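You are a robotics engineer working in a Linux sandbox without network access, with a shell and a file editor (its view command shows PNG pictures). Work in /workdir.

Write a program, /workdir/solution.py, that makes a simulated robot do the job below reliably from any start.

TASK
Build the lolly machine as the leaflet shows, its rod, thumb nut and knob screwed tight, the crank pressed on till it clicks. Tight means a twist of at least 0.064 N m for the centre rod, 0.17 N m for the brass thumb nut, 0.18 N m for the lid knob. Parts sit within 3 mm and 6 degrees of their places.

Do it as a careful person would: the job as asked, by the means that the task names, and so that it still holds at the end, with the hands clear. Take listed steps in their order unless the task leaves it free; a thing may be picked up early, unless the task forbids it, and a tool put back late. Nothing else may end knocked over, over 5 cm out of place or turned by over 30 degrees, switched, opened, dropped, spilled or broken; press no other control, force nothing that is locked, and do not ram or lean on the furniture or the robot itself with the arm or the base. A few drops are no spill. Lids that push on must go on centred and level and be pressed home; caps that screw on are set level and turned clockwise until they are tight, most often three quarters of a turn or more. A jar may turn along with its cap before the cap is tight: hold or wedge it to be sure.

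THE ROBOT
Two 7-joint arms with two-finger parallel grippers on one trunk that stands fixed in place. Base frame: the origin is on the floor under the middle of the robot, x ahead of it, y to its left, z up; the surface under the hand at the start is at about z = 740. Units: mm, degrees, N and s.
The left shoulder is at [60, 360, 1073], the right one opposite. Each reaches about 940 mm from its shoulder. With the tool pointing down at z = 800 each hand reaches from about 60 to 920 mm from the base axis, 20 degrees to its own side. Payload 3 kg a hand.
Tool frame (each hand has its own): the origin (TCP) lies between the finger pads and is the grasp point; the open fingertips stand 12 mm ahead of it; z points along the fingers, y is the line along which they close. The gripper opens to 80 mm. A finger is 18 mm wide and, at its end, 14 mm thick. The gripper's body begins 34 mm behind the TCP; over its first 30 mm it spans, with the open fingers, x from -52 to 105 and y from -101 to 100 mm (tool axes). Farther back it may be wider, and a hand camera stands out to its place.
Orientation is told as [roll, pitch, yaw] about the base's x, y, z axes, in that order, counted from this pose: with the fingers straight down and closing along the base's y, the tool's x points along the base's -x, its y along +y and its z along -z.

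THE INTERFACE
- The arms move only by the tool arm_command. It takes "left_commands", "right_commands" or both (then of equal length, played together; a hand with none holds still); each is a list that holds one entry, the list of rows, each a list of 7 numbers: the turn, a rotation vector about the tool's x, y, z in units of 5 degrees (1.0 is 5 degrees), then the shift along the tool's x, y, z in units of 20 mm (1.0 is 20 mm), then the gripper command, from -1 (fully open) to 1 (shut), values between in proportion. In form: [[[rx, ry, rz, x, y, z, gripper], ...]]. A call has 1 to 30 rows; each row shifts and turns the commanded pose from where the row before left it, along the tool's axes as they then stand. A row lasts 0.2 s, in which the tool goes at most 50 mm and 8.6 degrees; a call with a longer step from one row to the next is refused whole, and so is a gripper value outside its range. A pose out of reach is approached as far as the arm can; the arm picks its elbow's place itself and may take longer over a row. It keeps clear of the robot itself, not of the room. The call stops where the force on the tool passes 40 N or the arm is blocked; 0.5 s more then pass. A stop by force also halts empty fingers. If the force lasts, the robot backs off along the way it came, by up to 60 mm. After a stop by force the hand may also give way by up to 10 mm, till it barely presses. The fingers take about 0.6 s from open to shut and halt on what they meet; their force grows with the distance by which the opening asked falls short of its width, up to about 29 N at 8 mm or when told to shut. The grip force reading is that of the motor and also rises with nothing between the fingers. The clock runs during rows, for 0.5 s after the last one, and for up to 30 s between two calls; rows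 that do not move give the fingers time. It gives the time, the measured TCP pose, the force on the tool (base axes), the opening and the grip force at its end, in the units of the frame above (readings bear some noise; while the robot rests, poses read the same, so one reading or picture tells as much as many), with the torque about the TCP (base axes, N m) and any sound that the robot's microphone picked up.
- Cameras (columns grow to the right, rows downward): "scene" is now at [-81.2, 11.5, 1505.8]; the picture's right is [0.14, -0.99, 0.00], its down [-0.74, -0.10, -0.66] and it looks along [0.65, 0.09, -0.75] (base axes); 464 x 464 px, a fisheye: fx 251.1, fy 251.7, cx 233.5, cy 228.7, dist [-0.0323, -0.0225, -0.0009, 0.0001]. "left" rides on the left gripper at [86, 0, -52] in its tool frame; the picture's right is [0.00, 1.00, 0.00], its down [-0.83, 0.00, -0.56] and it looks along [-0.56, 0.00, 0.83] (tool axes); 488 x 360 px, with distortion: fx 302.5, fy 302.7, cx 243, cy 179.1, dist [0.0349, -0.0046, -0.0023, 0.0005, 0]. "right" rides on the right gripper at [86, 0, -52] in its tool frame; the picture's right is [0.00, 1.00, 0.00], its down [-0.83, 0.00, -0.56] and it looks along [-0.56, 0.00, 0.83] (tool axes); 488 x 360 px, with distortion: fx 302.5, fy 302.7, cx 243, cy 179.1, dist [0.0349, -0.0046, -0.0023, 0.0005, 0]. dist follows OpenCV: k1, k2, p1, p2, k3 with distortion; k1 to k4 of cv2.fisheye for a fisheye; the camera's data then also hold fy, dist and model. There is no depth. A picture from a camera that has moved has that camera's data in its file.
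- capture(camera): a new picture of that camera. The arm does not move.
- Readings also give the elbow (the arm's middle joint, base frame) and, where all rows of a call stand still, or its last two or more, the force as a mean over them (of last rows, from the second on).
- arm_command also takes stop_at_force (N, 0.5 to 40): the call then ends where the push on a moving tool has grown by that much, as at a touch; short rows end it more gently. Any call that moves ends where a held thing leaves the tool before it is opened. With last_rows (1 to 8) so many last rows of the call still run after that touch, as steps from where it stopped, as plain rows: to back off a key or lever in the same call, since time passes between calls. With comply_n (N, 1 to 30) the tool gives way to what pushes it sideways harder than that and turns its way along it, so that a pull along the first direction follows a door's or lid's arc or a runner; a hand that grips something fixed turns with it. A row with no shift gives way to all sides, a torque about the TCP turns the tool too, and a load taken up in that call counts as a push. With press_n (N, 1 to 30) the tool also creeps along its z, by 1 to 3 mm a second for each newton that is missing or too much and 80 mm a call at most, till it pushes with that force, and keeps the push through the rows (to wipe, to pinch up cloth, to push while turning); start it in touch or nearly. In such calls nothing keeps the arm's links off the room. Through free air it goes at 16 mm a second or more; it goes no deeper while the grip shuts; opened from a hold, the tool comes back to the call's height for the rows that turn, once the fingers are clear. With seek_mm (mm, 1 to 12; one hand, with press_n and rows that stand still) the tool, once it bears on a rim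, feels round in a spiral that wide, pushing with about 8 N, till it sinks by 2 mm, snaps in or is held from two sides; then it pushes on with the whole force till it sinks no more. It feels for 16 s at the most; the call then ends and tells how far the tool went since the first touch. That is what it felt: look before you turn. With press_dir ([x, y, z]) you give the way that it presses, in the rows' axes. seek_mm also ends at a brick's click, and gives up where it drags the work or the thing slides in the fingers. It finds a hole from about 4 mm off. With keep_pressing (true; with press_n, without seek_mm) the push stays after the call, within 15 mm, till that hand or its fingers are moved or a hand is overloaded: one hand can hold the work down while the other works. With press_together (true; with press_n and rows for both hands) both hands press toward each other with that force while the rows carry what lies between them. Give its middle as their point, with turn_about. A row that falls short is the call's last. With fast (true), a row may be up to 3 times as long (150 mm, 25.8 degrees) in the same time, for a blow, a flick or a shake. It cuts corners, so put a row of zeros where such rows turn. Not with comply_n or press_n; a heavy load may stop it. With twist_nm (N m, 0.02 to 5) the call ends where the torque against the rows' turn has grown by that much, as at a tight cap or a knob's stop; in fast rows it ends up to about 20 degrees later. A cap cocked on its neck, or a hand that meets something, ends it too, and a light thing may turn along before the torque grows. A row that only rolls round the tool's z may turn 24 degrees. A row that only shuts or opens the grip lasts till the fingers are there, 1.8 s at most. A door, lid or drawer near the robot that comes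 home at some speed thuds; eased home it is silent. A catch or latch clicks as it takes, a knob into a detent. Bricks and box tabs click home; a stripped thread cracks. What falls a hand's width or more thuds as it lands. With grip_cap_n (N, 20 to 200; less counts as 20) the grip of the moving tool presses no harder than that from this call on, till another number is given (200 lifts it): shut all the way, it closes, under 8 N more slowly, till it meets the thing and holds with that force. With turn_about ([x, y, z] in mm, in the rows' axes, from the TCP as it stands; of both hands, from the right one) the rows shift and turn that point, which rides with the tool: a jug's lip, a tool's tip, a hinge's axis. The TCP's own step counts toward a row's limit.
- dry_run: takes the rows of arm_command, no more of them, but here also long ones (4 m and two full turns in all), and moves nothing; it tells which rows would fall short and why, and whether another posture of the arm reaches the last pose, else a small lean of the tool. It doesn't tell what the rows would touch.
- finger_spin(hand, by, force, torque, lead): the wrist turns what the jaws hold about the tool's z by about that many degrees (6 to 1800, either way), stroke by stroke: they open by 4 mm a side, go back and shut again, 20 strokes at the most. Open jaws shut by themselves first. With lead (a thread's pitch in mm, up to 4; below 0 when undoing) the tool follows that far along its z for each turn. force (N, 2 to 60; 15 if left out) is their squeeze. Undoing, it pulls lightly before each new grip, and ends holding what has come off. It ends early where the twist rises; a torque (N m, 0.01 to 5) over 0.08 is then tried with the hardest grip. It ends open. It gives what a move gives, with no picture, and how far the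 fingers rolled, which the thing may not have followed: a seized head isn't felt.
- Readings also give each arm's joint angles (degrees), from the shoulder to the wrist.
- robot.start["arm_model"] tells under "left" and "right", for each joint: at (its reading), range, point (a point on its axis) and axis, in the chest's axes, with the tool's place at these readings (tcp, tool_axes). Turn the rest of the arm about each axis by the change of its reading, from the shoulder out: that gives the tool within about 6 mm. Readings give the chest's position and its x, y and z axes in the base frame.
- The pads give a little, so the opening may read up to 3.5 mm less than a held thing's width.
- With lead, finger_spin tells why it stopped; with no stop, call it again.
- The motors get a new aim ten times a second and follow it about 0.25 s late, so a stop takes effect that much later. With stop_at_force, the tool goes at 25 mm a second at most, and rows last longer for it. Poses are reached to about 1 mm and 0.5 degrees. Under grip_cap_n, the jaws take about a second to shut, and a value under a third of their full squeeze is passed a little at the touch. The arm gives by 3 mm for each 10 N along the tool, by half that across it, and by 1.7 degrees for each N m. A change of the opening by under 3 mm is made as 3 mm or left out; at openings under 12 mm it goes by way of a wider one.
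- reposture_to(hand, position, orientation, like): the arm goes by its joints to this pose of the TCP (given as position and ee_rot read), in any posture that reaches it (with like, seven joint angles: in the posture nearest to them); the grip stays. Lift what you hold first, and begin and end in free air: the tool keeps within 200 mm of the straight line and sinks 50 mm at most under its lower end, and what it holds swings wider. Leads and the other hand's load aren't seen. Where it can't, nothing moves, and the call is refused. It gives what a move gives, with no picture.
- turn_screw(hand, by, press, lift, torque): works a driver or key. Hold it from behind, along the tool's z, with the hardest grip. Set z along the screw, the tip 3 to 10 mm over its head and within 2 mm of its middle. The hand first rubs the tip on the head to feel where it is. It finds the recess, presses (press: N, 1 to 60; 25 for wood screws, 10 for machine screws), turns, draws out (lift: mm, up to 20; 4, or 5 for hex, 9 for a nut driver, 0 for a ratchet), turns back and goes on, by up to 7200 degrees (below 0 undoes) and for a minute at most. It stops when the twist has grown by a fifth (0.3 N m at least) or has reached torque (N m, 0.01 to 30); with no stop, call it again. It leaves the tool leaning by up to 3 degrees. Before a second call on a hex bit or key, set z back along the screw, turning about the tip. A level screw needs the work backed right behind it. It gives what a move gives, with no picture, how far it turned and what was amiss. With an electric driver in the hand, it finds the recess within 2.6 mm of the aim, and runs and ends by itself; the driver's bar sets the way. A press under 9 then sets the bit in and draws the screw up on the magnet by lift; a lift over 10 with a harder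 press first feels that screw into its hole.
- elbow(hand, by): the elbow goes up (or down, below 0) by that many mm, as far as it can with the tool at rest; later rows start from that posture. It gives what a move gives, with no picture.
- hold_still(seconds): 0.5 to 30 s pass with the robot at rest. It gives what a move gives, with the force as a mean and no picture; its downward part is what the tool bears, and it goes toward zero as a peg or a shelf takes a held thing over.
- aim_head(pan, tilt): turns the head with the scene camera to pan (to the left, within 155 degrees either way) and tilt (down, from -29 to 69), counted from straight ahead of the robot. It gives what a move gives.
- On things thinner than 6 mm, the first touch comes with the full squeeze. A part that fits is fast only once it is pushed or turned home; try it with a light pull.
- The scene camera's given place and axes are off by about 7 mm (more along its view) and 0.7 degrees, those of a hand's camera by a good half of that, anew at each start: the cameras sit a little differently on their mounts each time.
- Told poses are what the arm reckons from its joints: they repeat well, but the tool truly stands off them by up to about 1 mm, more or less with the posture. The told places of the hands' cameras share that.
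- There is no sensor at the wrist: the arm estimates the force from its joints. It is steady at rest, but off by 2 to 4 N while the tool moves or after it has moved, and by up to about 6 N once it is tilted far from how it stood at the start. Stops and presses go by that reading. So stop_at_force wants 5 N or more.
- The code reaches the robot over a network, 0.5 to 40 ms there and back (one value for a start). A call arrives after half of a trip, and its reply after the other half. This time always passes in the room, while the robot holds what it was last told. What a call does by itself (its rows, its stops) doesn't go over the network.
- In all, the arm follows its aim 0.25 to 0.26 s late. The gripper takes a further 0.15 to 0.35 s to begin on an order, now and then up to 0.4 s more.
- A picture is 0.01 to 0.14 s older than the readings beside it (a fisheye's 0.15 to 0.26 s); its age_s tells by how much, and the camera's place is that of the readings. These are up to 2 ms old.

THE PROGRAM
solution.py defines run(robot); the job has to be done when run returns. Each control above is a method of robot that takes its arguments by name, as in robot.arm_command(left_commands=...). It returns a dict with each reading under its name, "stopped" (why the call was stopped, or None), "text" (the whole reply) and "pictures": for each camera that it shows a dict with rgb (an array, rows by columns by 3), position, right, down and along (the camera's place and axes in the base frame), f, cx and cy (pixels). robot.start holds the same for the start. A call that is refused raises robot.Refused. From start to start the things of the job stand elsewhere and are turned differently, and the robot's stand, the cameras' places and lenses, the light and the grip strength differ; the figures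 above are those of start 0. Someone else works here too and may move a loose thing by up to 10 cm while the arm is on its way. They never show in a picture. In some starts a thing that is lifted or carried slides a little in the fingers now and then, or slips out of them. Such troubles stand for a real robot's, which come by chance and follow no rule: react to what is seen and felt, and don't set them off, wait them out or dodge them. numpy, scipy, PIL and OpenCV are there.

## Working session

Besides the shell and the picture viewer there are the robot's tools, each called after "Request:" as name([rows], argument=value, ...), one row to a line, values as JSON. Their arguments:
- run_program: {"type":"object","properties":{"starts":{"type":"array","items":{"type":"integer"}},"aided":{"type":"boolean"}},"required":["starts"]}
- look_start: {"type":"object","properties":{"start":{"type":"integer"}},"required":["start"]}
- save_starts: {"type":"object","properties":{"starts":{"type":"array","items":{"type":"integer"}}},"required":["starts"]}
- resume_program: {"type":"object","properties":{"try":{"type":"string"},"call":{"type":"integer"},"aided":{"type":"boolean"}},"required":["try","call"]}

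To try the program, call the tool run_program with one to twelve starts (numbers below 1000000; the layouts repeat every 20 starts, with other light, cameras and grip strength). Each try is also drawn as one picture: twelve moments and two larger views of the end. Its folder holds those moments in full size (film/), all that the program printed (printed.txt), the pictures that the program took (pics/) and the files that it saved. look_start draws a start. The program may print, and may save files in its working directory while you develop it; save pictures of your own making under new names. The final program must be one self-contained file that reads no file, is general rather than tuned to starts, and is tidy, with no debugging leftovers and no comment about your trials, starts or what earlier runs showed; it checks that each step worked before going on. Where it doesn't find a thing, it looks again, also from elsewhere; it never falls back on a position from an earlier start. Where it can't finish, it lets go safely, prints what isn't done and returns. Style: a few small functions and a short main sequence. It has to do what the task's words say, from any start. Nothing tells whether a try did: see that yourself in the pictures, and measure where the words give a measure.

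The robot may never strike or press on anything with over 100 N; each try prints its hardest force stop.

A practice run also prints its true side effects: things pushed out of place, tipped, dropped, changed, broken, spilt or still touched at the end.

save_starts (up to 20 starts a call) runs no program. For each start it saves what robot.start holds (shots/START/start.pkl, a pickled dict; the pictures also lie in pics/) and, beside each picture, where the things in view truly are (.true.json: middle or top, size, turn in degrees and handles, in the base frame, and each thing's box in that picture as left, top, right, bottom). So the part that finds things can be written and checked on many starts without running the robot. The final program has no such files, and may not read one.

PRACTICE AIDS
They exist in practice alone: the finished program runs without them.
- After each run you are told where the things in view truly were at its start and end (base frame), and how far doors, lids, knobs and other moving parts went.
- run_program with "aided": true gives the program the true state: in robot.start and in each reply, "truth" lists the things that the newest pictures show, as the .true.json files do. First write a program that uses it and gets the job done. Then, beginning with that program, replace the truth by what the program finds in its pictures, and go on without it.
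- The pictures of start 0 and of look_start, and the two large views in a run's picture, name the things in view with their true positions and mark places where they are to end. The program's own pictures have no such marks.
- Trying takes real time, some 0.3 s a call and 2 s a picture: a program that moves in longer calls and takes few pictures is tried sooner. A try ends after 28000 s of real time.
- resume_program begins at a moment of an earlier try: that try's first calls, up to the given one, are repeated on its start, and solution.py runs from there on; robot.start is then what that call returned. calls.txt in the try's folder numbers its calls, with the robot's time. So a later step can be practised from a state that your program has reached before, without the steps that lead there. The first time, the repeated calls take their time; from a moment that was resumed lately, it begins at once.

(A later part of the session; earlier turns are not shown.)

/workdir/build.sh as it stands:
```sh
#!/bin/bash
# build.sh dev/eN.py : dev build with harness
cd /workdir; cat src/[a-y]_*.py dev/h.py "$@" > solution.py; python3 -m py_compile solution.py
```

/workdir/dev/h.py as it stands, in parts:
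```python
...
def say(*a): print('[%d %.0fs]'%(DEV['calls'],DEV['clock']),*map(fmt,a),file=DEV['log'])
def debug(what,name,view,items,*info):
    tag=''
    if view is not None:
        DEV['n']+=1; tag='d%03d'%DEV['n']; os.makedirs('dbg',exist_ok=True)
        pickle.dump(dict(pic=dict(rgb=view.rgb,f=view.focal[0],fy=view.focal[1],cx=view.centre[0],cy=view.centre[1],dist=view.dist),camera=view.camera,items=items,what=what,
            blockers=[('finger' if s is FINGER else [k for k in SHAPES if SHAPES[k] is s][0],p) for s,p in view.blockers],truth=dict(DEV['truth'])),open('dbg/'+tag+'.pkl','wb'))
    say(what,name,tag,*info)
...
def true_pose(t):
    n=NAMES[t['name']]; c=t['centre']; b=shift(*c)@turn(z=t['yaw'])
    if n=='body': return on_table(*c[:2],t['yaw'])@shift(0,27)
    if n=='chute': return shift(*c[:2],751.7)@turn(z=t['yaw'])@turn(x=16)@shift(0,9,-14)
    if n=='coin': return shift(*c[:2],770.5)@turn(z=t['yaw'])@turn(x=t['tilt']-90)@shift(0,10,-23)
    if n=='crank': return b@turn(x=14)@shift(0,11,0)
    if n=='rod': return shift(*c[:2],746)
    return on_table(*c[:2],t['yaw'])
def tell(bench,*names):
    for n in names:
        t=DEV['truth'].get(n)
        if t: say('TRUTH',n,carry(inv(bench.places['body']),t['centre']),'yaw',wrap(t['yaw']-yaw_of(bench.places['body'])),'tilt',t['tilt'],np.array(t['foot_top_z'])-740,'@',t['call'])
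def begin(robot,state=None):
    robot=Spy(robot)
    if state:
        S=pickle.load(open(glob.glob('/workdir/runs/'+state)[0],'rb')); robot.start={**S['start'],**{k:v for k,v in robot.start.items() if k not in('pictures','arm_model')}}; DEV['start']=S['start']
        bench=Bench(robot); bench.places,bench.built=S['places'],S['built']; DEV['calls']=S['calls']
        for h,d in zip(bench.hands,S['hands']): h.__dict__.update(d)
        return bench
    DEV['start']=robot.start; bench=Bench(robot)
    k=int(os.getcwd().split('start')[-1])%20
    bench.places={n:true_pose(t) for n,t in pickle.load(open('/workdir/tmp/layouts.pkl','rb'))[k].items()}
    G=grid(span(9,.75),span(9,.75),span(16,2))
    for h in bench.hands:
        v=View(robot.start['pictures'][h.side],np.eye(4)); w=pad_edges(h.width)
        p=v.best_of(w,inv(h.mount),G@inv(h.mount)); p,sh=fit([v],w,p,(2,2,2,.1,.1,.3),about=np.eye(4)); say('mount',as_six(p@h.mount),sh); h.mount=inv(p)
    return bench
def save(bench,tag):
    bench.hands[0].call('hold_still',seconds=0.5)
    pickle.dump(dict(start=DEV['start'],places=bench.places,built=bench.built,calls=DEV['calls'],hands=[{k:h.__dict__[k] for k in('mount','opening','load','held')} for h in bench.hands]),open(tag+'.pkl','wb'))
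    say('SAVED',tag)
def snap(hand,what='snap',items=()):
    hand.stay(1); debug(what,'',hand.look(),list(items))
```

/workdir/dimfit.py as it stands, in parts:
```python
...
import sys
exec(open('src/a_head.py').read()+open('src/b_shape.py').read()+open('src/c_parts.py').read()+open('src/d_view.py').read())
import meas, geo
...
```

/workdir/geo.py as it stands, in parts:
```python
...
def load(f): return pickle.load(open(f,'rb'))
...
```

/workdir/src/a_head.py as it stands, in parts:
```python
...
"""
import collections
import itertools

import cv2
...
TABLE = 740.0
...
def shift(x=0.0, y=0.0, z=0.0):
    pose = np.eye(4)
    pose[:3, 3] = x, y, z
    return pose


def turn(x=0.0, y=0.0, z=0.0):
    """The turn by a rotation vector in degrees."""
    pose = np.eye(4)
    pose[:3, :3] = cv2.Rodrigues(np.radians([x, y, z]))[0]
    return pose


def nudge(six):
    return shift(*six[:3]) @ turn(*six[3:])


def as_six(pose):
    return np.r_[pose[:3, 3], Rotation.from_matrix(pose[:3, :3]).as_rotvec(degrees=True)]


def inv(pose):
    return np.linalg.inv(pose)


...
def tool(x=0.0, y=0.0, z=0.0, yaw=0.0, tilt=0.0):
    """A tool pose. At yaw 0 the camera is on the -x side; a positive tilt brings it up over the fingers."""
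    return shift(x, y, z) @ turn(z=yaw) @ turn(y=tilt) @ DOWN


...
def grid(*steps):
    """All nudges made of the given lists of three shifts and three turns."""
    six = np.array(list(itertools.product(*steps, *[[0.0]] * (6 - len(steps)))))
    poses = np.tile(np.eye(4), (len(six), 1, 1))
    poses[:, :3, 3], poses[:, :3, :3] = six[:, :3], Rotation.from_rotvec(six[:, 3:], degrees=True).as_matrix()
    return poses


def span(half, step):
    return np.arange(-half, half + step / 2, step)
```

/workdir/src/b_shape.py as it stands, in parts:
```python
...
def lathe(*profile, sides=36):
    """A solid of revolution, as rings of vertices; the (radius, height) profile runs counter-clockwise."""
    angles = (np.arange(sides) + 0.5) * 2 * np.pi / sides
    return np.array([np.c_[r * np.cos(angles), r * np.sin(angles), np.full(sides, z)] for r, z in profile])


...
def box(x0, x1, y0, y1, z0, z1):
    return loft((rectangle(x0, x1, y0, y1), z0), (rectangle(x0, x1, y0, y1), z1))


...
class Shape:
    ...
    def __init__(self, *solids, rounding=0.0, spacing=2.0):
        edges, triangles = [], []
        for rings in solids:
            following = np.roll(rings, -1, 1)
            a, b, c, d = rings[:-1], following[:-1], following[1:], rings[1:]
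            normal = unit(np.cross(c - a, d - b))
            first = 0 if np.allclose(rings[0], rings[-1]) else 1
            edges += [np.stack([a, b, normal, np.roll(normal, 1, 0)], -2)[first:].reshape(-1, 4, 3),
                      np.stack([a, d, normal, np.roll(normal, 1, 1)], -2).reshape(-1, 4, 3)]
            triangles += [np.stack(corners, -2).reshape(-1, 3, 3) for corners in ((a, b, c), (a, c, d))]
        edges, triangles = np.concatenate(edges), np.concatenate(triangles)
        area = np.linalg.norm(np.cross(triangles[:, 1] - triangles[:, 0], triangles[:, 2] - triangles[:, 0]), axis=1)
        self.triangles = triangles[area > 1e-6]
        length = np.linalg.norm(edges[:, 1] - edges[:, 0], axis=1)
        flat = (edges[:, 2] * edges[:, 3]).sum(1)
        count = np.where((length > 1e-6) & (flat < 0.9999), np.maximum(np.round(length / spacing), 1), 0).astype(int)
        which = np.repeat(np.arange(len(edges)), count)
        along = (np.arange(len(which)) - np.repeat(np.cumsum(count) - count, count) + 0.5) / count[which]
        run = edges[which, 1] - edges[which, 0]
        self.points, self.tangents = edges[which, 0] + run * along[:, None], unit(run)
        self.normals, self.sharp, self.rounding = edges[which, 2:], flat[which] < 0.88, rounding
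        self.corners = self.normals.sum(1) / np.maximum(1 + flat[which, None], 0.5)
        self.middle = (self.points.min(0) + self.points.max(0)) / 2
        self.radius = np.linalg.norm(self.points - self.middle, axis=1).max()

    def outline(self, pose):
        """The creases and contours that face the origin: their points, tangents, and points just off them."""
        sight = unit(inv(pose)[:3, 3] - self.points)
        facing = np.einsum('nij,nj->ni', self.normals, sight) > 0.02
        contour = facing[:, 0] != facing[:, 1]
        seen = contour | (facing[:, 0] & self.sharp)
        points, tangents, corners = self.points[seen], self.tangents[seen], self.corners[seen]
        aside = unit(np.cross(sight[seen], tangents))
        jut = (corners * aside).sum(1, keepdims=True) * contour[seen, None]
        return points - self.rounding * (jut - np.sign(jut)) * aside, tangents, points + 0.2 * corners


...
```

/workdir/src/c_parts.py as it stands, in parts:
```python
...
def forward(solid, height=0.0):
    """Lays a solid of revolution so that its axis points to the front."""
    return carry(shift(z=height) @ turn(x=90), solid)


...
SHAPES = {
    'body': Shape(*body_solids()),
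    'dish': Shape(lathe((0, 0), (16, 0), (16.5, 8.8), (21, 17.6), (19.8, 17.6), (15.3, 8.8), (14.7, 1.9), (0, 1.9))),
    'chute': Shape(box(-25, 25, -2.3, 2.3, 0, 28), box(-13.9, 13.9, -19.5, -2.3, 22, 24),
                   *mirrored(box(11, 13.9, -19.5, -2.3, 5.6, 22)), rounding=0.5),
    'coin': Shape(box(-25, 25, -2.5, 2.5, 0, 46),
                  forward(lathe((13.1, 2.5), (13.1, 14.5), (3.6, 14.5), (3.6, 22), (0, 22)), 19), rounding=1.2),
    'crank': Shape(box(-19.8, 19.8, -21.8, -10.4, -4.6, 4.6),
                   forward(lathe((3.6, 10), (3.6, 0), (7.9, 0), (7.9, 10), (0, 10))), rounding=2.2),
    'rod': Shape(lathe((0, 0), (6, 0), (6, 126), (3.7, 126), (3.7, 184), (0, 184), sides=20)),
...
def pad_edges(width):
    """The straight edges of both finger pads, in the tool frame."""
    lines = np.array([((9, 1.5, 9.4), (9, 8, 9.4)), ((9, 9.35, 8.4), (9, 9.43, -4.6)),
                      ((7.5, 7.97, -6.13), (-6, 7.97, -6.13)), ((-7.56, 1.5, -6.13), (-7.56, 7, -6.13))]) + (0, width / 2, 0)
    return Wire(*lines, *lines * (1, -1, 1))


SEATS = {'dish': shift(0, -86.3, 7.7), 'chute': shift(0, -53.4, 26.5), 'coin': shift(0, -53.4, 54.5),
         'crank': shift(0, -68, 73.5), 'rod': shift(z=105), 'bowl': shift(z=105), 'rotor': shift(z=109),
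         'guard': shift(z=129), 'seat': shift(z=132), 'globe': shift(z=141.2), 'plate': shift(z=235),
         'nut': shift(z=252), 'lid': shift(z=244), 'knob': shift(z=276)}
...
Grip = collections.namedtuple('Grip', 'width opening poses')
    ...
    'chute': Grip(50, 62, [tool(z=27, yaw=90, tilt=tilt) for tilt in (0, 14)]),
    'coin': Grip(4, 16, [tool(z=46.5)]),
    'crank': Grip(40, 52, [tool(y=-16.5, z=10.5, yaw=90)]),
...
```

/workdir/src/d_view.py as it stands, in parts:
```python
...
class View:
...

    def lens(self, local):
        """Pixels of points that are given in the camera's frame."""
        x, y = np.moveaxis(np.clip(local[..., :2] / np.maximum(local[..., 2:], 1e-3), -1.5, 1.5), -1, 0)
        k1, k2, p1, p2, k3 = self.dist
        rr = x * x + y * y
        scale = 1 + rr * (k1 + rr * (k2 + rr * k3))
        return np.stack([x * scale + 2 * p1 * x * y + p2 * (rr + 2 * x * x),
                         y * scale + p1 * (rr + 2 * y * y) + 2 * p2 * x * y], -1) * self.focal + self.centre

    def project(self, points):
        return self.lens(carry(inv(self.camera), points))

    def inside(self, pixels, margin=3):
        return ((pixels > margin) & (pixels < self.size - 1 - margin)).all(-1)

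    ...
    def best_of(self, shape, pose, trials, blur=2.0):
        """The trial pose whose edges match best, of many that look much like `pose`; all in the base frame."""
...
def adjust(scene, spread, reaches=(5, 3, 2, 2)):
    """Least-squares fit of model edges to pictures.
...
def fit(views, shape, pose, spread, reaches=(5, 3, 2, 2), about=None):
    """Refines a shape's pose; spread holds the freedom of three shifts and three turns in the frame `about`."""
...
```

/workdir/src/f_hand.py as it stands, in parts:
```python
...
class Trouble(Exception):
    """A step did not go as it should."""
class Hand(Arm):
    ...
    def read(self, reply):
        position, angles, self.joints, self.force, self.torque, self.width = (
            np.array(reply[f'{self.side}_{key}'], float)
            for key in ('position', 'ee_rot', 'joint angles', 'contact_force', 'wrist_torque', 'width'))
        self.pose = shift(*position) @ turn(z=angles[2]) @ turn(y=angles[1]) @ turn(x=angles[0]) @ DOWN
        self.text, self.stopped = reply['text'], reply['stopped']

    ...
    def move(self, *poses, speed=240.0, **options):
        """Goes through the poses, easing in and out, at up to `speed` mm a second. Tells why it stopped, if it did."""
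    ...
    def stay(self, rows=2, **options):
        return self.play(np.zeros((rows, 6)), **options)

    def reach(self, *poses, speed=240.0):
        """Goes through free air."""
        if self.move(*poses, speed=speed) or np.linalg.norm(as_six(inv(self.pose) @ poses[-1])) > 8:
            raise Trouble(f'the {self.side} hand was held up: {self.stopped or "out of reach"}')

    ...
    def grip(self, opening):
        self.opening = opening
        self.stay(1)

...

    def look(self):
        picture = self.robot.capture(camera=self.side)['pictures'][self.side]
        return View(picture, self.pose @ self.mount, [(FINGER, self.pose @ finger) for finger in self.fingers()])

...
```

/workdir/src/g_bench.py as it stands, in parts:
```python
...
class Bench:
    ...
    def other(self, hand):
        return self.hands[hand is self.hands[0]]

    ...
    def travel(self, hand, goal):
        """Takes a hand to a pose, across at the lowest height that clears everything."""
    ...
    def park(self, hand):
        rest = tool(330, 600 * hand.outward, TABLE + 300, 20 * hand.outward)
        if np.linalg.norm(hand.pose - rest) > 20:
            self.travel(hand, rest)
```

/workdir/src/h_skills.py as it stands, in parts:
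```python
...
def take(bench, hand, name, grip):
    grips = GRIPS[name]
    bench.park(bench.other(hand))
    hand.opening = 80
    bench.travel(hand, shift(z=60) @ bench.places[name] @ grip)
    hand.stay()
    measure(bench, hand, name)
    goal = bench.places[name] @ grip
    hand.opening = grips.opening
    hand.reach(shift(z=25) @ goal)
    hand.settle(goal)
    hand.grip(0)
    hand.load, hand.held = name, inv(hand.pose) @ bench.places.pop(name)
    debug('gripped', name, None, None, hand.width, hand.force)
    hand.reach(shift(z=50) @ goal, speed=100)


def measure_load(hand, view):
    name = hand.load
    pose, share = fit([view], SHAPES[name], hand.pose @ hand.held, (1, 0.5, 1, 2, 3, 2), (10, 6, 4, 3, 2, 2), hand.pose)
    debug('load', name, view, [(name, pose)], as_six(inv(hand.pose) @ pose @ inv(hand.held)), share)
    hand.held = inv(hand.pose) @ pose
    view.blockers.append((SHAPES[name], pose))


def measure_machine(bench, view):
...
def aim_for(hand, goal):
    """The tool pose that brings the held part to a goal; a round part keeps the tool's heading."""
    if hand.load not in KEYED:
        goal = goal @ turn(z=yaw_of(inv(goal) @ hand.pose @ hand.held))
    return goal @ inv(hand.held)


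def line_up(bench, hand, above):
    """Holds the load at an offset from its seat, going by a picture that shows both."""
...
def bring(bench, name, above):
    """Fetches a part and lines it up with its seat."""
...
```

View /workdir/tmp/m.png

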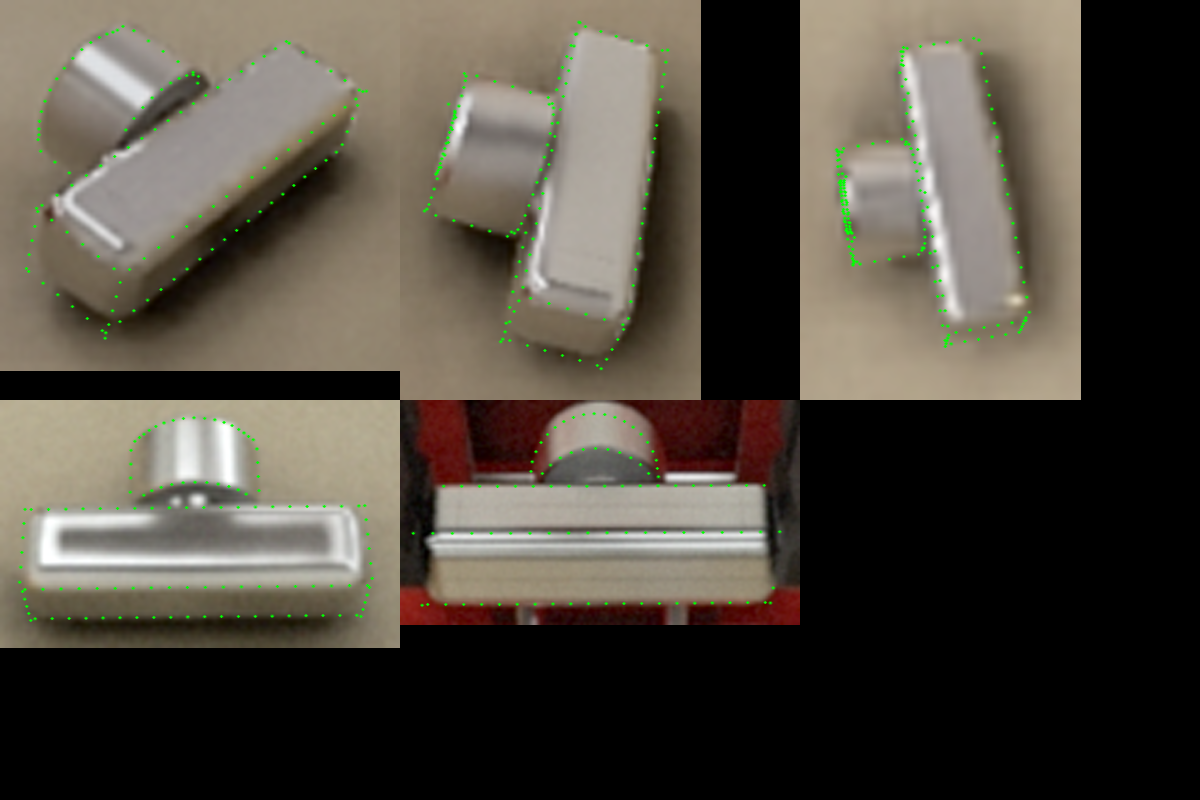

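```bash
cd /workdir && python3 - <<'E'
s=open('src/b_shape.py').read()
s=s.replace('''        edges, triangles = np.concatenate(edges), np.concatenate(triangles)
''','''        rounding = np.repeat(np.repeat(np.broadcast_to(rounding, len(solids)), 2), [len(group) for group in edges])
        edges, triangles = np.concatenate(edges), np.concatenate(triangles)
''')
s=s.replace("flat[which] < 0.88, rounding\n","flat[which] < 0.88, rounding[which, None]\n")
s=s.replace("points - self.rounding * (jut","points - self.rounding[seen] * (jut")
open('src/b_shape.py','w').write(s)
s=open('src/c_parts.py').read()
s=s.replace('''box(-19.8, 19.8, -21.8, -10.4, -4.6, 4.6),
                   forward(lathe((3.6, 10), (3.6, 0), (7.9, 0), (7.9, 10), (0, 10))), rounding=2.2)''','''box(-19.8, 19.8, -22, -10.4, -4.9, 4.9),
                   forward(lathe((3.6, 10), (3.6, 0), (7.8, 0), (7.8, 10), (0, 10))), rounding=(2.4, 0.4))''')
s=s.replace("'coin': Grip(4, 16,","'coin': Grip(5, 16,")
open('src/c_parts.py','w').write(s)
E
cat > src/i_find.py <<'E'
# ---------------------------------------------------------------- finding things

def survey(bench, hand):
    """Pictures of the hand's half of the table."""
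    bench.park(bench.other(hand))
    hand.opening, views = 80, []
    for x, y in (400, 400), (400, 130), (620, 130), (620, 400):
        bench.travel(hand, tool(x, y * hand.outward, TABLE + 340, tilt=15))
        views.append(hand.look())
    return views


def shift_mount(hand, views, change):
    hand.mount = hand.mount @ change
    for view in views:
        view.camera = view.camera @ change


def centre_camera(hand, views):
    """Finds roughly where a camera truly sits, from where it sees the finger pads."""
    trials, told = grid(span(10, 0.8), span(10, 0.8), span(18, 2)), inv(hand.mount)
    offsets = [(view.seen_from(np.eye(4)).best_of(pad_edges(hand.width), told, trials @ told) @ hand.mount)[:3, 3]
               for view in views]
    shift_mount(hand, views, shift(*-np.median(offsets, 0)))


def calibrate(bench, views):
    """Fits both cameras' mounts and the places of the bold parts to all the survey pictures at once."""
    names = [name for name in bench.places if name in ('body', 'bowl', 'rotor', 'guard', 'seat', 'plate', 'nut', 'lid', 'knob')]
    parts = [(h, n, view) for h, hand in enumerate(bench.hands) for view in views[hand] for n, name in enumerate(names)
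             if view.inside(view.project(bench.places[name][:3, 3]), 10)]
    pads = [(h, view.seen_from(hand.mount), pad_edges(hand.width)) for h, hand in enumerate(bench.hands) for view in views[hand]]

    def place(values, n):
        x, y, yaw = values[18 + 3 * n:21 + 3 * n]
        return bench.places[names[n]] @ shift(x, y) @ turn(z=yaw)

    def scene(values):
        undo, places = [inv(nudge(six)) for six in values[:12].reshape(2, 6)], [place(values, n) for n in range(len(names))]
        return [(view, SHAPES[names[n]], undo[h] @ inv(view.camera) @ shift(*values[12 + 3 * h:15 + 3 * h]) @ places[n])
                for h, n, view in parts] + [(view, wire, undo[h] @ inv(view.camera)) for h, view, wire in pads]

    values, _ = adjust(scene, [2, 2, 2, 0.4, 0.4, 0.4] * 2 + [0.3] * 6 + [3, 3, 1] * len(names), (6, 4, 3, 2, 2))
    debug('calibrated', '', None, None, values[:18])
    bench.places.update({name: place(values, n) for n, name in enumerate(names)})
    for hand, six in zip(bench.hands, values[:12].reshape(2, 6)):
        shift_mount(hand, views[hand], nudge(six))


E
python3 - <<'E'
s=open('/workdir/src/d_view.py').read()
s=s.replace('''    def lens(self, local):''','''    def seen_from(self, camera):
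        """The same picture in another frame, with nothing in the way."""
        twin = copy.copy(self)
        twin.camera, twin.blockers = camera, []
        return twin

    def lens(self, local):''')
open('/workdir/src/d_view.py','w').write(s)
s=open('/workdir/src/a_head.py').read()
s=s.replace("import collections\n","import collections\nimport copy\n")
open('/workdir/src/a_head.py','w').write(s)
s=open('/workdir/src/f_hand.py').read()
s=s.replace('''    def look(self):
        picture''','''    def look(self):
        self.stay(1)
        picture''')
open('/workdir/src/f_hand.py','w').write(s)
s=open('/workdir/src/h_skills.py').read()
s=s.replace("    hand.stay()\n","")
open('/workdir/src/h_skills.py','w').write(s)
s=open('/workdir/dev/h.py').read()
a=s.index("    bench.places={n:true_pose"); b=s.index("    return bench\ndef save")
s=s[:a]+'''    views={h:survey(bench,h) for h in bench.hands[::-1]}
    for h in views: centre_camera(h,views[h])
    bench.places={n:true_pose(t) for n,t in pickle.load(open('/workdir/tmp/layouts.pkl','rb'))[k].items()}
    calibrate(bench,views); save(bench,'survey')
'''+s[b:]
s=s.replace("hand.stay(1); debug","debug")
open('/workdir/dev/h.py','w').write(s)
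import pickle
L=pickle.load(open('/workdir/tmp/layouts.pkl','rb'))
print(L[0]['leaflet'], [k for k in range(20) if len(L[k])<17])
E
cat layouts.py; python3 - <<'E'
import pickle,numpy as np
for k in range(20):
    s=pickle.load(open('/workdir/shots/%d/start.pkl'%k,'rb')); print(k,s['left_position'],s['left_ee_rot'],s['right_position'],s['right_ee_rot'])
E
```

```text
{'name': 'lolly machine leaflet', 'centre': [900.0, 306.0, 873.0], 'size': [420.0, 193.0, 265.0], 'yaw': -88.0, 'tilt': 0, 'foot_top_z': [740.0, 1005.0]} [2, 8]
import json,glob,pickle,numpy as np
NAMES={'lolly machine body':'body','catch dish':'dish','chute plate':'chute','coin mechanism':'coin','crank handle':'crank','centre rod':'rod','feed bowl':'bowl','portion rotor':'rotor','rotor guard':'guard','globe seat':'seat','clear globe':'globe','globe top plate':'plate','brass thumb nut':'nut','domed lid':'lid','lid knob':'knob','timber parts holder':'holder','lolly machine leaflet':'leaflet'}
def layout(k):
    out={}
    for f in glob.glob('/workdir/shots/%d/pics/*.true.json'%k):
        for t in json.load(open(f))['things']: out[NAMES.get(t['name'],t['name'])]=t
    S=pickle.load(open(glob.glob('/workdir/runs/00[789]_start%d/survey.pkl'%(k+20))[0],'rb'))
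    for d in S['data']:
        for t in d['truth'] or []: out.setdefault(NAMES.get(t['name'],t['name']),t)
    return out
if __name__=='__main__':
    L=[layout(k) for k in range(20)]; pickle.dump(L,open('/workdir/tmp/layouts.pkl','wb'))
    import cv2
    from tools import montage
    ims=[]
    for k,l in enumerate(L):
        s=0.32; im=np.full((290,380,3),255,np.uint8)
        P=lambda x,y:(int(190-y*s),int(290-(x-200)*s))
        for n,t in l.items():
            x,y,_=t['centre']; a=np.radians(t['yaw']); R=np.array([[np.cos(a),-np.sin(a)],[np.sin(a),np.cos(a)]])
            w,d=t['size'][:2]
            if n in('body','holder','leaflet','chute','crank'):
                c=[(-w/2,-d/2),(w/2,-d/2),(w/2,d/2),(-w/2,d/2)]
                cv2.polylines(im,[np.array([P(*(R@q+(x,y))) for q in c])],True,(0,0,255) if n=='body' else (0,0,0),1)
                if n in('body','chute','crank'): cv2.arrowedLine(im,P(x,y),P(*(R@(0,-d/2-60)+(x,y))),(0,0,255),1)
            else: cv2.circle(im,P(x,y),int(w/2*s),(255,0,0),1)
            cv2.putText(im,n[:3],P(x,y),0,0.35,(0,110,0),1)
        cv2.putText(im,str(k),(5,15),0,0.6,(0,0,0),2); cv2.rectangle(im,(0,0),(379,289),(0,0,0),1); ims.append(im)
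        print(k,len(l),l['body']['centre'][:2],l['body']['yaw'],[n for n in NAMES.values() if n not in l])
    montage(ims,5,'/workdir/tmp/m.png')
0 [451.2, 258.9, 1031.9] [0.0, 0.0, 0.0] [407.3, -49.9, 1060.9] [0.0, 0.0, 0.0]
1 [570.7, 289.6, 1022.1] [0.0, -0.1, 0.0] [590.2, -163.7, 1094.6] [0.0, 0.0, 0.0]
2 [538.4, 193.2, 1046.7] [-0.1, 0.2, 0.2] [533.2, -237.6, 1043.0] [0.0, 0.1, -0.2]
3 [495.7, 281.3, 1050.4] [0.0, 0.0, 0.1] [473.8, -212.9, 1084.3] [0.0, 0.1, 0.1]
4 [607.2, 159.0, 1016.5] [0.0, 0.0, -0.1] [478.2, -307.5, 1037.6] [0.0, 0.0, 0.0]
5 [463.1, 220.8, 1114.6] [0.0, 0.0, -0.2] [497.5, -174.5, 1105.7] [0.0, 0.0, -0.1]
6 [492.0, 196.3, 1045.1] [0.0, 0.0, 0.0] [477.4, -247.5, 1087.3] [0.0, 0.0, 0.1]
7 [513.2, 311.2, 1070.4] [0.0, 0.0, -0.1] [618.0, -191.7, 1112.7] [0.0, 0.0, 0.0]
8 [567.9, 323.6, 1059.4] [0.0, 0.0, -0.1] [573.5, -167.9, 1123.9] [-0.1, 0.0, 0.1]
9 [505.0, 355.2, 1041.8] [0.0, 0.1, 0.0] [670.3, -123.0, 1098.0] [0.0, 0.0, 0.0]
10 [455.0, 377.5, 1118.2] [0.0, 0.0, 0.0] [409.4, -31.7, 1089.2] [0.1, -0.1, 0.0]
11 [442.0, 431.9, 1062.7] [0.0, 0.1, 0.1] [606.7, 36.5, 1099.3] [0.0, 0.0, 0.0]
12 [448.3, 378.8, 1047.6] [0.0, -0.1, 0.0] [405.7, -62.2, 1061.4] [0.0, 0.1, -0.1]
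13 [436.5, 356.2, 1065.5] [0.0, 0.0, 0.0] [407.1, -51.9, 1070.2] [0.0, 0.0, 0.0]
14 [526.3, 245.6, 1072.1] [-0.1, 0.1, 0.0] [615.4, -314.2, 1065.1] [0.0, 0.1, 0.0]
15 [487.1, 213.7, 1042.4] [0.0, 0.0, -0.1] [592.0, -359.9, 1057.2] [0.0, 0.0, 0.0]
16 [640.1, 202.1, 1050.9] [0.0, 0.0, 0.0] [547.5, -282.7, 1107.6] [0.0, 0.1, 0.0]
17 [526.4, 333.2, 1021.5] [0.0, 0.0, 0.0] [653.6, -156.5, 1023.1] [0.0, 0.0, 0.0]
18 [395.6, 346.3, 1106.3] [0.0, 0.0, -0.1] [636.8, -37.7, 1053.7] [0.0, 0.0, 0.0]
19 [429.7, 310.5, 1113.2] [0.0, 0.0, -0.1] [659.5, -197.0, 1121.2] [0.0, -0.1, 0.0]
```

```bash
cd /workdir && python3 - <<'E'
import pickle
L=pickle.load(open('/workdir/tmp/layouts.pkl','rb'))
L[2]['leaflet']={**L[0]['leaflet'],'centre':[983.,115.,873.],'yaw':-77.}
pickle.dump(L,open('/workdir/tmp/layouts.pkl','wb'))
s=open('/workdir/src/h_skills.py').read()
s=s.replace('''    pose, share = fit([view], SHAPES[name], hand.pose @ hand.held, (1, 0.5, 1, 2, 3, 2), (10, 6, 4, 3, 2, 2), hand.pose)
''','''    spread = (1, 0.1, 1, 0.05, 3, 0.05) if name == 'coin' else (1, 0.5, 0.3, 1, 3, 1)
    pose, share = fit([view], SHAPES[name], hand.pose @ hand.held, spread, (10, 6, 4, 3, 2, 2), hand.pose)
''')
s=s.replace('''    hand.load, hand.held = name, inv(hand.pose) @ bench.places.pop(name)
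''','''    hand.load, hand.held = name, inv(grip)
    del bench.places[name]
''')
open('/workdir/src/h_skills.py','w').write(s)
E
cat > dev/common.py <<'E'
def leave(bench,hand,name,opening,up=50):
    hand.grip(opening); hand.load=None; bench.built.append(name)
    hand.reach(shift(z=up)@hand.pose,speed=100); measure_machine(bench,hand.look()); tell(bench,'body',name); save(bench,name)
def off(bench,hand): return as_six(inv(bench.places['body']@SEATS[hand.load])@hand.pose@hand.held)
def lower(bench,hand,entry,gap,pecks=((0,0),(0,0),(0,.6),(0,-.6),(.8,0),(-.8,0))):
    name=hand.load
    for dx,dy in pecks:
        line_up(bench,hand,shift(dx,dy,entry+3))
        goal=lambda z: aim_for(hand,bench.places['body']@shift(dx,dy,z)@SEATS[name])
        hand.move(goal(max(entry-4,gap)),speed=6,stop_at_force=5)
        say('entry',dx,dy,off(bench,hand),hand.force,hand.torque)
        if not hand.stopped:
            hand.move(goal(gap),speed=25,stop_at_force=6); say('down',off(bench,hand),hand.force); return
        hand.reach(shift(z=4)@hand.pose,speed=50)
    raise Trouble('no entry')
E
cat > dev/e8.py <<'E'
def run(robot):
    bench=begin(robot)
    hand=bring(bench,'dish',shift(z=20)); lower(bench,hand,5.7,1); leave(bench,hand,'dish',50)
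    hand=bring(bench,'chute',shift(z=66)); lower(bench,hand,55.3,42); leave(bench,hand,'chute',58)
    hand=bring(bench,'coin',shift(z=38)); lower(bench,hand,27.3,13); leave(bench,hand,'coin',9)
E
./build.sh dev/common.py dev/e8.py
```

```text
(no output)
```

Request:
run_program(starts=[22,42,62], aided=true)

```text
start 22: the program ran to its end; ended at 158 s after 148 calls; force stops 0; side effects: none; picture: runs/021_start22/film.png
truly, at the start (base frame, mm): lolly machine body middle [647.0, -18.0, 798.0], turned -94.0 degrees; catch dish middle [795.0, -144.0, 749.0], turned -37.0 degrees; chute plate middle [447.0, -14.0, 752.0], turned -41.0 degrees; coin mechanism middle [496.0, 169.0, 771.0], turned -89.0 degrees; feed bowl middle [712.0, 156.0, 757.0], turned -131.0 degrees; portion rotor middle [670.0, 299.0, 750.0], turned -35.0 degrees; rotor guard middle [425.0, 176.0, 749.0], turned 3.0 degrees; globe seat middle [589.0, -395.0, 748.0], turned 45.0 degrees; clear globe middle [785.0, -305.0, 790.0], turned -35.0 degrees; globe top plate middle [721.0, -442.0, 749.0], turned 49.0 degrees; domed lid middle [668.0, -139.0, 756.0], turned 87.0 degrees; crank handle middle [602.0, 343.0, 748.0], turned 103.0 degrees; centre rod middle [506.0, 84.0, 838.0], turned -89.0 degrees; lid knob middle [569.0, -162.0, 751.0], turned -50.0 degrees; timber parts holder middle [505.0, 179.0, 757.0], turned -89.0 degrees
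truly, at the end (base frame, mm): lolly machine body middle [647.0, -18.0, 798.0], turned -94.0 degrees; catch dish middle [589.0, -14.0, 757.0], turned -110.0 degrees; chute plate middle [613.0, -16.0, 780.0], turned -94.0 degrees; coin mechanism middle [612.0, -17.0, 830.0], turned -94.0 degrees; feed bowl middle [712.0, 156.0, 757.0], turned -131.0 degrees; portion rotor middle [670.0, 299.0, 750.0], turned -35.0 degrees; rotor guard middle [425.0, 176.0, 749.0], turned 3.0 degrees; globe seat middle [589.0, -395.0, 748.0], turned 45.0 degrees; clear globe middle [785.0, -305.0, 790.0], turned -35.0 degrees; globe top plate middle [721.0, -442.0, 749.0], turned 49.0 degrees; domed lid middle [668.0, -139.0, 756.0], turned 87.0 degrees; centre rod middle [507.0, 84.0, 838.0], turned -89.0 degrees; brass thumb nut middle [460.0, -155.0, 747.0], turned -55.0 degrees; lid knob middle [569.0, -162.0, 751.0], turned -50.0 degrees; timber parts holder middle [505.0, 179.0, 757.0], turned -89.0 degrees; lolly machine leaflet middle [983.0, 115.0, 873.0], turned -77.0 degrees

start 42: the program ran to its end; ended at 150 s after 141 calls; force stops 0; side effects: none; picture: runs/021_start42/film.png
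truly, at the start (base frame, mm): lolly machine body middle [647.0, -18.0, 798.0], turned -94.0 degrees; catch dish middle [795.0, -144.0, 749.0], turned -37.0 degrees; chute plate middle [447.0, -14.0, 752.0], turned -41.0 degrees; coin mechanism middle [496.0, 169.0, 771.0], turned -89.0 degrees; feed bowl middle [712.0, 156.0, 757.0], turned -131.0 degrees; portion rotor middle [670.0, 299.0, 750.0], turned -35.0 degrees; rotor guard middle [425.0, 176.0, 749.0], turned 3.0 degrees; globe seat middle [589.0, -395.0, 748.0], turned 45.0 degrees; clear globe middle [785.0, -305.0, 790.0], turned -35.0 degrees; globe top plate middle [721.0, -442.0, 749.0], turned 49.0 degrees; domed lid middle [668.0, -139.0, 756.0], turned 87.0 degrees; crank handle middle [602.0, 343.0, 748.0], turned 103.0 degrees; centre rod middle [506.0, 84.0, 838.0], turned -89.0 degrees; lid knob middle [569.0, -162.0, 751.0], turned -50.0 degrees; timber parts holder middle [505.0, 179.0, 757.0], turned -89.0 degrees
truly, at the end (base frame, mm): lolly machine body middle [648.0, -18.0, 798.0], turned -94.0 degrees; catch dish middle [589.0, -14.0, 757.0], turned -110.0 degrees; chute plate middle [613.0, -16.0, 780.0], turned -94.0 degrees; coin mechanism middle [612.0, -16.0, 817.0], turned -94.0 degrees; feed bowl middle [712.0, 156.0, 757.0], turned -131.0 degrees; portion rotor middle [670.0, 299.0, 750.0], turned -35.0 degrees; rotor guard middle [425.0, 176.0, 749.0], turned 3.0 degrees; globe seat middle [589.0, -395.0, 748.0], turned 45.0 degrees; clear globe middle [785.0, -305.0, 790.0], turned -35.0 degrees; globe top plate middle [721.0, -442.0, 749.0], turned 49.0 degrees; domed lid middle [668.0, -139.0, 756.0], turned 87.0 degrees; centre rod middle [507.0, 84.0, 838.0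], turned -89.0 degrees; brass thumb nut middle [460.0, -155.0, 747.0], turned -55.0 degrees; lid knob middle [569.0, -162.0, 751.0], turned -50.0 degrees; timber parts holder middle [506.0, 179.0, 757.0], turned -89.0 degrees; lolly machine leaflet middle [983.0, 115.0, 873.0], turned -77.0 degrees

start 62: the program ran to its end; ended at 172 s after 173 calls; force stops 0; side effects: none; picture: runs/021_start62/film.png
truly, at the start (base frame, mm): lolly machine body middle [647.0, -18.0, 798.0], turned -94.0 degrees; catch dish middle [795.0, -144.0, 749.0], turned -37.0 degrees; chute plate middle [447.0, -15.0, 752.0], turned -41.0 degrees; coin mechanism middle [496.0, 169.0, 771.0], turned -89.0 degrees; feed bowl middle [712.0, 156.0, 757.0], turned -131.0 degrees; portion rotor middle [670.0, 299.0, 750.0], turned -35.0 degrees; rotor guard middle [425.0, 176.0, 749.0], turned 2.0 degrees; globe seat middle [589.0, -395.0, 748.0], turned 45.0 degrees; clear globe middle [784.0, -305.0, 790.0], turned -35.0 degrees; globe top plate middle [721.0, -442.0, 749.0], turned 49.0 degrees; domed lid middle [668.0, -139.0, 756.0], turned 87.0 degrees; crank handle middle [602.0, 342.0, 748.0], turned 103.0 degrees; centre rod middle [506.0, 84.0, 838.0], turned -89.0 degrees; brass thumb nut middle [460.0, -156.0, 747.0], turned -55.0 degrees; lid knob middle [569.0, -163.0, 751.0], turned -50.0 degrees; timber parts holder middle [505.0, 179.0, 757.0], turned -89.0 degrees
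truly, at the end (base frame, mm): lolly machine body middle [647.0, -18.0, 798.0], turned -94.0 degrees; catch dish middle [589.0, -14.0, 757.0], turned -110.0 degrees; chute plate middle [612.0, -17.0, 780.0], turned -94.0 degrees; coin mechanism middle [611.0, -18.0, 830.0], turned -95.0 degrees; feed bowl middle [712.0, 156.0, 757.0], turned -131.0 degrees; portion rotor middle [670.0, 299.0, 750.0], turned -35.0 degrees; rotor guard middle [425.0, 176.0, 749.0], turned 2.0 degrees; globe seat middle [589.0, -395.0, 748.0], turned 45.0 degrees; clear globe middle [784.0, -305.0, 790.0], turned -35.0 degrees; globe top plate middle [721.0, -442.0, 749.0], turned 49.0 degrees; domed lid middle [668.0, -139.0, 756.0], turned 87.0 degrees; centre rod middle [506.0, 84.0, 838.0], turned -89.0 degrees; brass thumb nut middle [460.0, -156.0, 747.0], turned -55.0 degrees; lid knob middle [569.0, -163.0, 751.0], turned -50.0 degrees; timber parts holder middle [505.0, 179.0, 757.0], turned -89.0 degrees; lolly machine leaflet middle [983.0, 115.0, 873.0], turned -77.0 degrees
```

```bash
cd /workdir; for s in 22 42 62; do echo == $s; ./lg 021_start$s 170 | grep -v "TRUTH body\|SAVED\|plan\|  > arm"; done
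```

```text
== 22
[36 37s] calibrated   [-0.55  0.65  0.29  0.31  0.34  0.18  0.41 -0.81  1.13 -0.55 -0.01  0.31  0.28 -0.09  0.1  -0.3   0.1  -0.08]
[43 51s] measure dish d001 [ 0.03 -1.74 -0.01  0.    0.    0.  ] 0.55
[49 56s] gripped dish  40.6 [ 0.1  0.  -1. ]
[54 64s] load dish d002 [-0.46  0.23 -0.27  0.09 -0.69 -0.05] 0.57
[54 64s] machine  d003 [ 0.27  0.48 -0.06 -0.28] [0.49]
[60 68s] load dish d004 [ 0.19  0.01 -0.16  0.07  0.03 -0.07] 0.61
[60 68s] machine  d005 [ 0.24  0.2  -0.06  0.05] [0.52]
[65 73s] entry 0 0 [ -0.1    0.05   1.92  -0.15  -0.09 -15.92] [ 0.9 -0.2 -0.4] [ 0.06 -0.19  0.1 ]
[66 74s] down [ -0.16   0.3    0.72   0.29   0.13 -15.91] [0.  0.3 1.3]
[70 77s] machine  d006 [-0.24 -0.24 -0.05  0.07] [0.56 0.49]
[70 77s] TRUTH dish [ -0.22 -85.64  17.17] yaw -15.69 tilt 0 [ 8. 26.] @ 70
[75 84s] measure chute d007 [ 0.15 -0.45  0.14  0.   -0.21 -0.74] 0.58
[79 89s] gripped chute  49.6 [0.1 0.8 0.5]
[84 95s] load chute d008 [-0.21 -0.06 -0.1   0.1   1.14 -0.18] 0.76
[84 95s] machine  d009 [-0.19 -0.15 -0.    0.26] [0.53 0.47]
[90 99s] load chute d010 [-0.01  0.02 -0.02 -0.01 -0.1  -0.04] 0.77
[90 99s] machine  d011 [-0.06  0.35  0.    0.1 ] [0.55 0.52]
[95 104s] entry 0 0 [-0.29  0.27 56.15 -0.04  0.16 -0.06] [-0.1  0.5 -0.4] [-0.15 -0.02  0.07]
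[98 106s] load chute d012 [ 0.1  -0.04 -0.05 -0.07  0.21  0.04] 0.72
[98 106s] machine  d013 [-0.29 -0.26 -0.01 -0.03] [0.54 0.46]
[103 111s] entry 0 0 [ 0.61 -0.28 51.33 -0.15 -0.06  0.29] [-0.4  0.2  0.3] [ 0.3  -0.09  0.16]
[104 112s] down [-0.61  0.34 42.73  0.05  0.13 -0.36] [-2.5  0.4  1.9]
[108 115s] machine  d014 [0.04 0.29 0.05 0.02] [0.58 0.54 0.61]
[108 115s] TRUTH chute [  0.08 -61.8   40.14] yaw -0.04 tilt 2 [25. 54.] @ 108
[115 127s] measure coin d015 [-0.04  1.15 -0.04 -0.    0.06  1.63] 0.45
[118 130s] gripped coin  4.6 [-0.6  1.1  1.2]
[123 137s] load coin d016 [-0.42  0.01  0.57  0.    2.32 -0.  ] 0.52
[123 137s] machine  d017 [0.06 0.34 0.04 0.1 ] [0.48 0.7  0.67]
[129 141s] load coin d018 [-0.22 -0.01  0.19  0.01  0.19 -0.  ] 0.49
[129 141s] machine  d019 [ 0.32 -0.17  0.08 -0.07] [0.48 0.62 0.67]
[134 146s] entry 0 0 [ 0.47  0.1  25.79  0.09 -0.39 -0.06] [0.1 1.1 1.2] [-0.06 -0.1   0.1 ]
[137 148s] load coin d020 [-0.33 -0.03  0.29  0.01  0.01 -0.01] 0.57
[137 148s] machine  d021 [-0.32 -0.03  0.14 -0.01] [0.52 0.47 0.7 ]
[142 152s] entry 0 0 [-0.3   0.17 25.47 -0.11  0.12  0.45] [-1.1  0.3  1.1] [-0.08 -0.1   0.09]
[143 153s] down [-0.24  0.46 25.27 -0.11  0.02 -0.15] [-1.  -0.7 -0.6]
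[147 157s] machine  d022 [-0.01  0.22  0.05  0.08] [0.5  0.62 0.72 0.28]
[147 157s] TRUTH coin [  1.   -63.1   89.83] yaw -0.14 tilt 90 [ 56. 124.] @ 147
== 42
[36 36s] calibrated   [ 0.09 -0.2  -0.7   0.2  -0.17 -0.03 -0.6  -0.13 -0.36 -0.07  0.29 -0.12 -0.07 -0.05  0.01  0.05  0.06  0.37]
[43 50s] measure dish d001 [ 0.01 -0.92  0.    0.    0.    0.  ] 0.6
[49 56s] gripped dish  40.5 [-0.3  0.5  0.4]
[54 64s] load dish d002 [ 0.48  0.11  0.04  0.31 -0.01 -0.1 ] 0.6
[54 64s] machine  d003 [ 0.05  0.39  0.02 -0.11] [0.51]
[60 67s] load dish d004 [ 0.01  0.03 -0.01  0.1   0.03 -0.03] 0.61
[60 67s] machine  d005 [-0.19 -0.09  0.02 -0.05] [0.51]
[65 72s] entry 0 0 [ -0.12  -0.1    1.75   0.31   0.18 -16.09] [-1.2  0.2 -0.6] [ 0.21 -0.09  0.01]
[66 73s] down [ -0.27  -0.14   0.95  -0.4    0.18 -16.03] [-2.2  1.  -1.2]
[70 76s] machine  d006 [-0.18  0.2   0.02  0.24] [0.58 0.55]
[70 76s] TRUTH dish [  0.06 -85.73  16.94] yaw -15.86 tilt 0 [ 8. 26.] @ 70
[75 83s] measure chute d007 [-0.25  0.2  -0.05  0.   -0.22 -0.78] 0.69
[80 88s] gripped chute  49.5 [-0.4 -1.  -0.6]
[85 95s] load chute d008 [-0.29 -0.01 -0.13  0.1   1.15 -0.5 ] 0.73
[85 95s] machine  d009 [ 0.07 -0.13  0.01  0.2 ] [0.62 0.56]
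[91 98s] load chute d010 [ 0.01  0.03 -0.07  0.07 -0.32 -0.17] 0.77
[91 98s] machine  d011 [-0.19  0.17  0.01  0.03] [0.55 0.64]
[96 103s] entry 0 0 [ 0.2   0.35 50.75 -0.03 -0.01 -0.1 ] [ 0.3 -1.3 -2.3] [0.16 0.11 0.04]
[97 104s] down [-0.08  0.13 42.65 -0.03 -0.01 -0.1 ] [-0.5  0.   0. ]
[101 108s] machine  d012 [ 0.14 -0.02  0.04  0.08] [0.61 0.55 0.54]
[101 108s] TRUTH chute [  0.03 -62.65  39.88] yaw -0.17 tilt 1 [26. 54.] @ 101
[108 120s] measure coin d013 [-0.09  0.66 -0.03  0.    0.04  1.11] 0.5
[114 125s] gripped coin  4.6 [-0.3 -1.7 -0.1]
[119 132s] load coin d014 [-0.33 -0.    0.43  0.    2.6  -0.  ] 0.45
[119 132s] machine  d015 [-0.22 -0.31 -0.03 -0.12] [0.64 0.52 0.87]
[125 136s] load coin d016 [-0.29  0.01  0.25 -0.    0.08 -0.  ] 0.51
[125 136s] machine  d017 [0.1  0.1  0.08 0.11] [0.65 0.53 0.69]
[129 140s] entry 0 0 [-0.13 -0.19 27.39  0.1   0.18 -0.25] [-0.5 -2.2 -1.1] [0.2  0.08 0.06]
[132 141s] load coin d018 [-0.17 -0.02  0.18  0.    0.12 -0.  ] 0.54
[132 141s] machine  d019 [-0.06 -0.15 -0.02 -0.07] [0.62 0.55 0.93]
[135 144s] entry 0 0 [-0.56  0.5  23.14  0.1   0.3   0.33] [-0.1 -0.1  0.1] [-0.02 -0.01  0.21]
[136 145s] down [-0.5  -0.   13.14  0.   -0.1  -0.18] [ 0.3 -0.6 -1.2]
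[140 149s] machine  d020 [0.18 0.18 0.04 0.03] [0.59 0.58 0.58 0.22]
[140 149s] TRUTH coin [  0.08 -62.47  76.82] yaw -0.12 tilt 92 [ 53. 100.] @ 140
== 62
[36 36s] calibrated   [-0.34 -0.03 -1.05  0.26  0.09 -0.26  1.    0.53  0.74 -0.02 -0.56  0.02 -0.04  0.21 -0.02  0.01 -0.22  0.31]
[43 50s] measure dish d001 [ 0.17 -1.27 -0.    0.    0.    0.  ] 0.69
[49 56s] gripped dish  40.3 [ 3.6  0.  -0.8]
[54 63s] load dish d002 [-0.21  0.2  -0.21  0.34  0.13 -0.15] 0.68
[54 63s] machine  d003 [ 0.15  1.15  0.03 -0.19] [0.54]
[60 67s] load dish d004 [ 0.15  0.02 -0.13  0.06  0.11 -0.06] 0.65
[60 67s] machine  d005 [-0.02  0.15  0.02  0.11] [0.51]
[62 70s] entry 0 0 [ -0.64  -0.59   1.29   0.02  -0.27 -15.96] [0.  0.5 1.2] [0.02 0.44 0.18]
[63 70s] down [ -0.51  -0.62   1.19  -0.21   0.23 -15.87] [-0.3  1.2  1.2]
[67 74s] machine  d006 [-0.28 -0.38  0.09  0.03] [0.57 0.65]
[67 74s] TRUTH dish [  0.89 -85.9   16.86] yaw -15.71 tilt 0 [ 8. 26.] @ 67
[72 80s] measure chute d007 [ 0.13  0.61 -0.16  0.   -0.14 -0.47] 0.73
[78 86s] gripped chute  49.3 [1.8 0.5 0.2]
[83 92s] load chute d008 [ 0.29 -0.02 -0.04  0.12  0.92 -0.11] 0.68
[83 92s] machine  d009 [ 0.14  0.26 -0.01  0.3 ] [0.61 0.66]
[89 96s] load chute d010 [ 0.22 -0.04 -0.08  0.3   0.85  0.3 ] 0.71
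[89 96s] machine  d011 [-0.09 -0.11  0.    0.  ] [0.59 0.72]
[94 100s] entry 0 0 [-0.55  0.16 55.5  -0.07 -0.06 -0.08] [ 1.8  0.2 -0.7] [ 0.17  0.24 -0.02]
[97 102s] load chute d012 [ 0.03  0.01 -0.03  0.   -0.24 -0.04] 0.6
[97 102s] machine  d013 [-0.13 -0.65  0.05 -0.32] [0.63 0.34]
[102 106s] entry 0 0 [ 0.17 -0.48 50.59  0.17 -0.05  0.27] [ 2.6  0.5 -1. ] [-0.07  0.15  0.04]
[103 108s] down [ 0.   -0.54 42.89 -0.13 -0.15 -0.31] [1.5 0.9 0.1]
[107 111s] machine  d014 [-0.15  0.28  0.04  0.48] [0.64 0.56 0.47]
[107 111s] TRUTH chute [  0.89 -62.6   39.78] yaw -0.18 tilt 0 [26. 54.] @ 107
[114 122s] measure coin d015 [ 0.05  0.37 -0.01  0.    0.03  0.72] 0.47
[120 128s] gripped coin  4.5 [-1.5  1.7  1.2]
[125 134s] load coin d016 [-0.16  0.    0.18 -0.    0.89 -0.  ] 0.56
[125 134s] machine  d017 [-0.13 -0.26  0.01 -0.23] [0.69 0.52 0.72]
[131 138s] load coin d018 [-0.22  0.    0.23 -0.    0.09 -0.  ] 0.52
[131 138s] machine  d019 [ 0.03  0.06  0.08 -0.03] [0.63 0.5  0.68]
[136 143s] entry 0 0 [-0.16  0.16 26.5   0.21  0.08 -0.12] [-1.1  4.   1. ] [-0.16 -0.16  0.08]
[139 144s] load coin d020 [-0.2   0.04  0.21 -0.01  0.05  0.  ] 0.59
[139 144s] machine  d021 [-0.3   0.1  -0.08 -0.02] [0.67 0.49 0.8 ]
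[144 149s] entry 0 0 [ 0.54  0.34 26.17  0.01 -0.17  0.  ] [-2.5  2.4  1.4] [-0.19 -0.25  0.15]
[147 150s] load coin d022 [-0.21 -0.02  0.19 -0.    0.02 -0.  ] 0.54
[147 150s] machine  d023 [ 0.38 -0.25  0.05  0.07] [0.63 0.49 0.92]
[152 155s] entry 0 0.6 [-0.19  1.16 25.83  0.02  0.16  0.04] [-1.3  1.9  0.8] [-0.19 -0.24  0.13]
[155 157s] load coin d024 [-0.24 -0.    0.22 -0.    0.04 -0.  ] 0.51
[155 157s] machine  d025 [-0.11  0.23  0.12 -0.1 ] [0.64 0.53 0.9 ]
[159 161s] entry 0 -0.6 [ 0.31  0.01 25.5   0.02 -0.2   0.14] [-2.2  2.1  0.9] [-0.27 -0.25  0.04]
[162 162s] load coin d026 [-0.07  0.04  0.07 -0.01  0.01  0.  ] 0.57
[162 162s] machine  d027 [ 0.22 -0.02 -0.02  0.04] [0.65 0.54 0.9 ]
[167 167s] entry 0.8 0 [ 1.22  0.73 25.36  0.13 -0.49  0.19] [-0.7  1.2  2.6] [-0.07 -0.08 -0.04]
[168 168s] down [ 0.94  0.63 25.26  0.03 -0.39  0.19] [0.1 1.2 0.6]
[172 171s] machine  d028 [-0.28 -0.16  0.03  0.22] [0.62 0.58 0.88 0.46]
[172 171s] TRUTH coin [  2.19 -63.23  89.59] yaw -1.13 tilt 91 [ 56. 124.] @ 172
```

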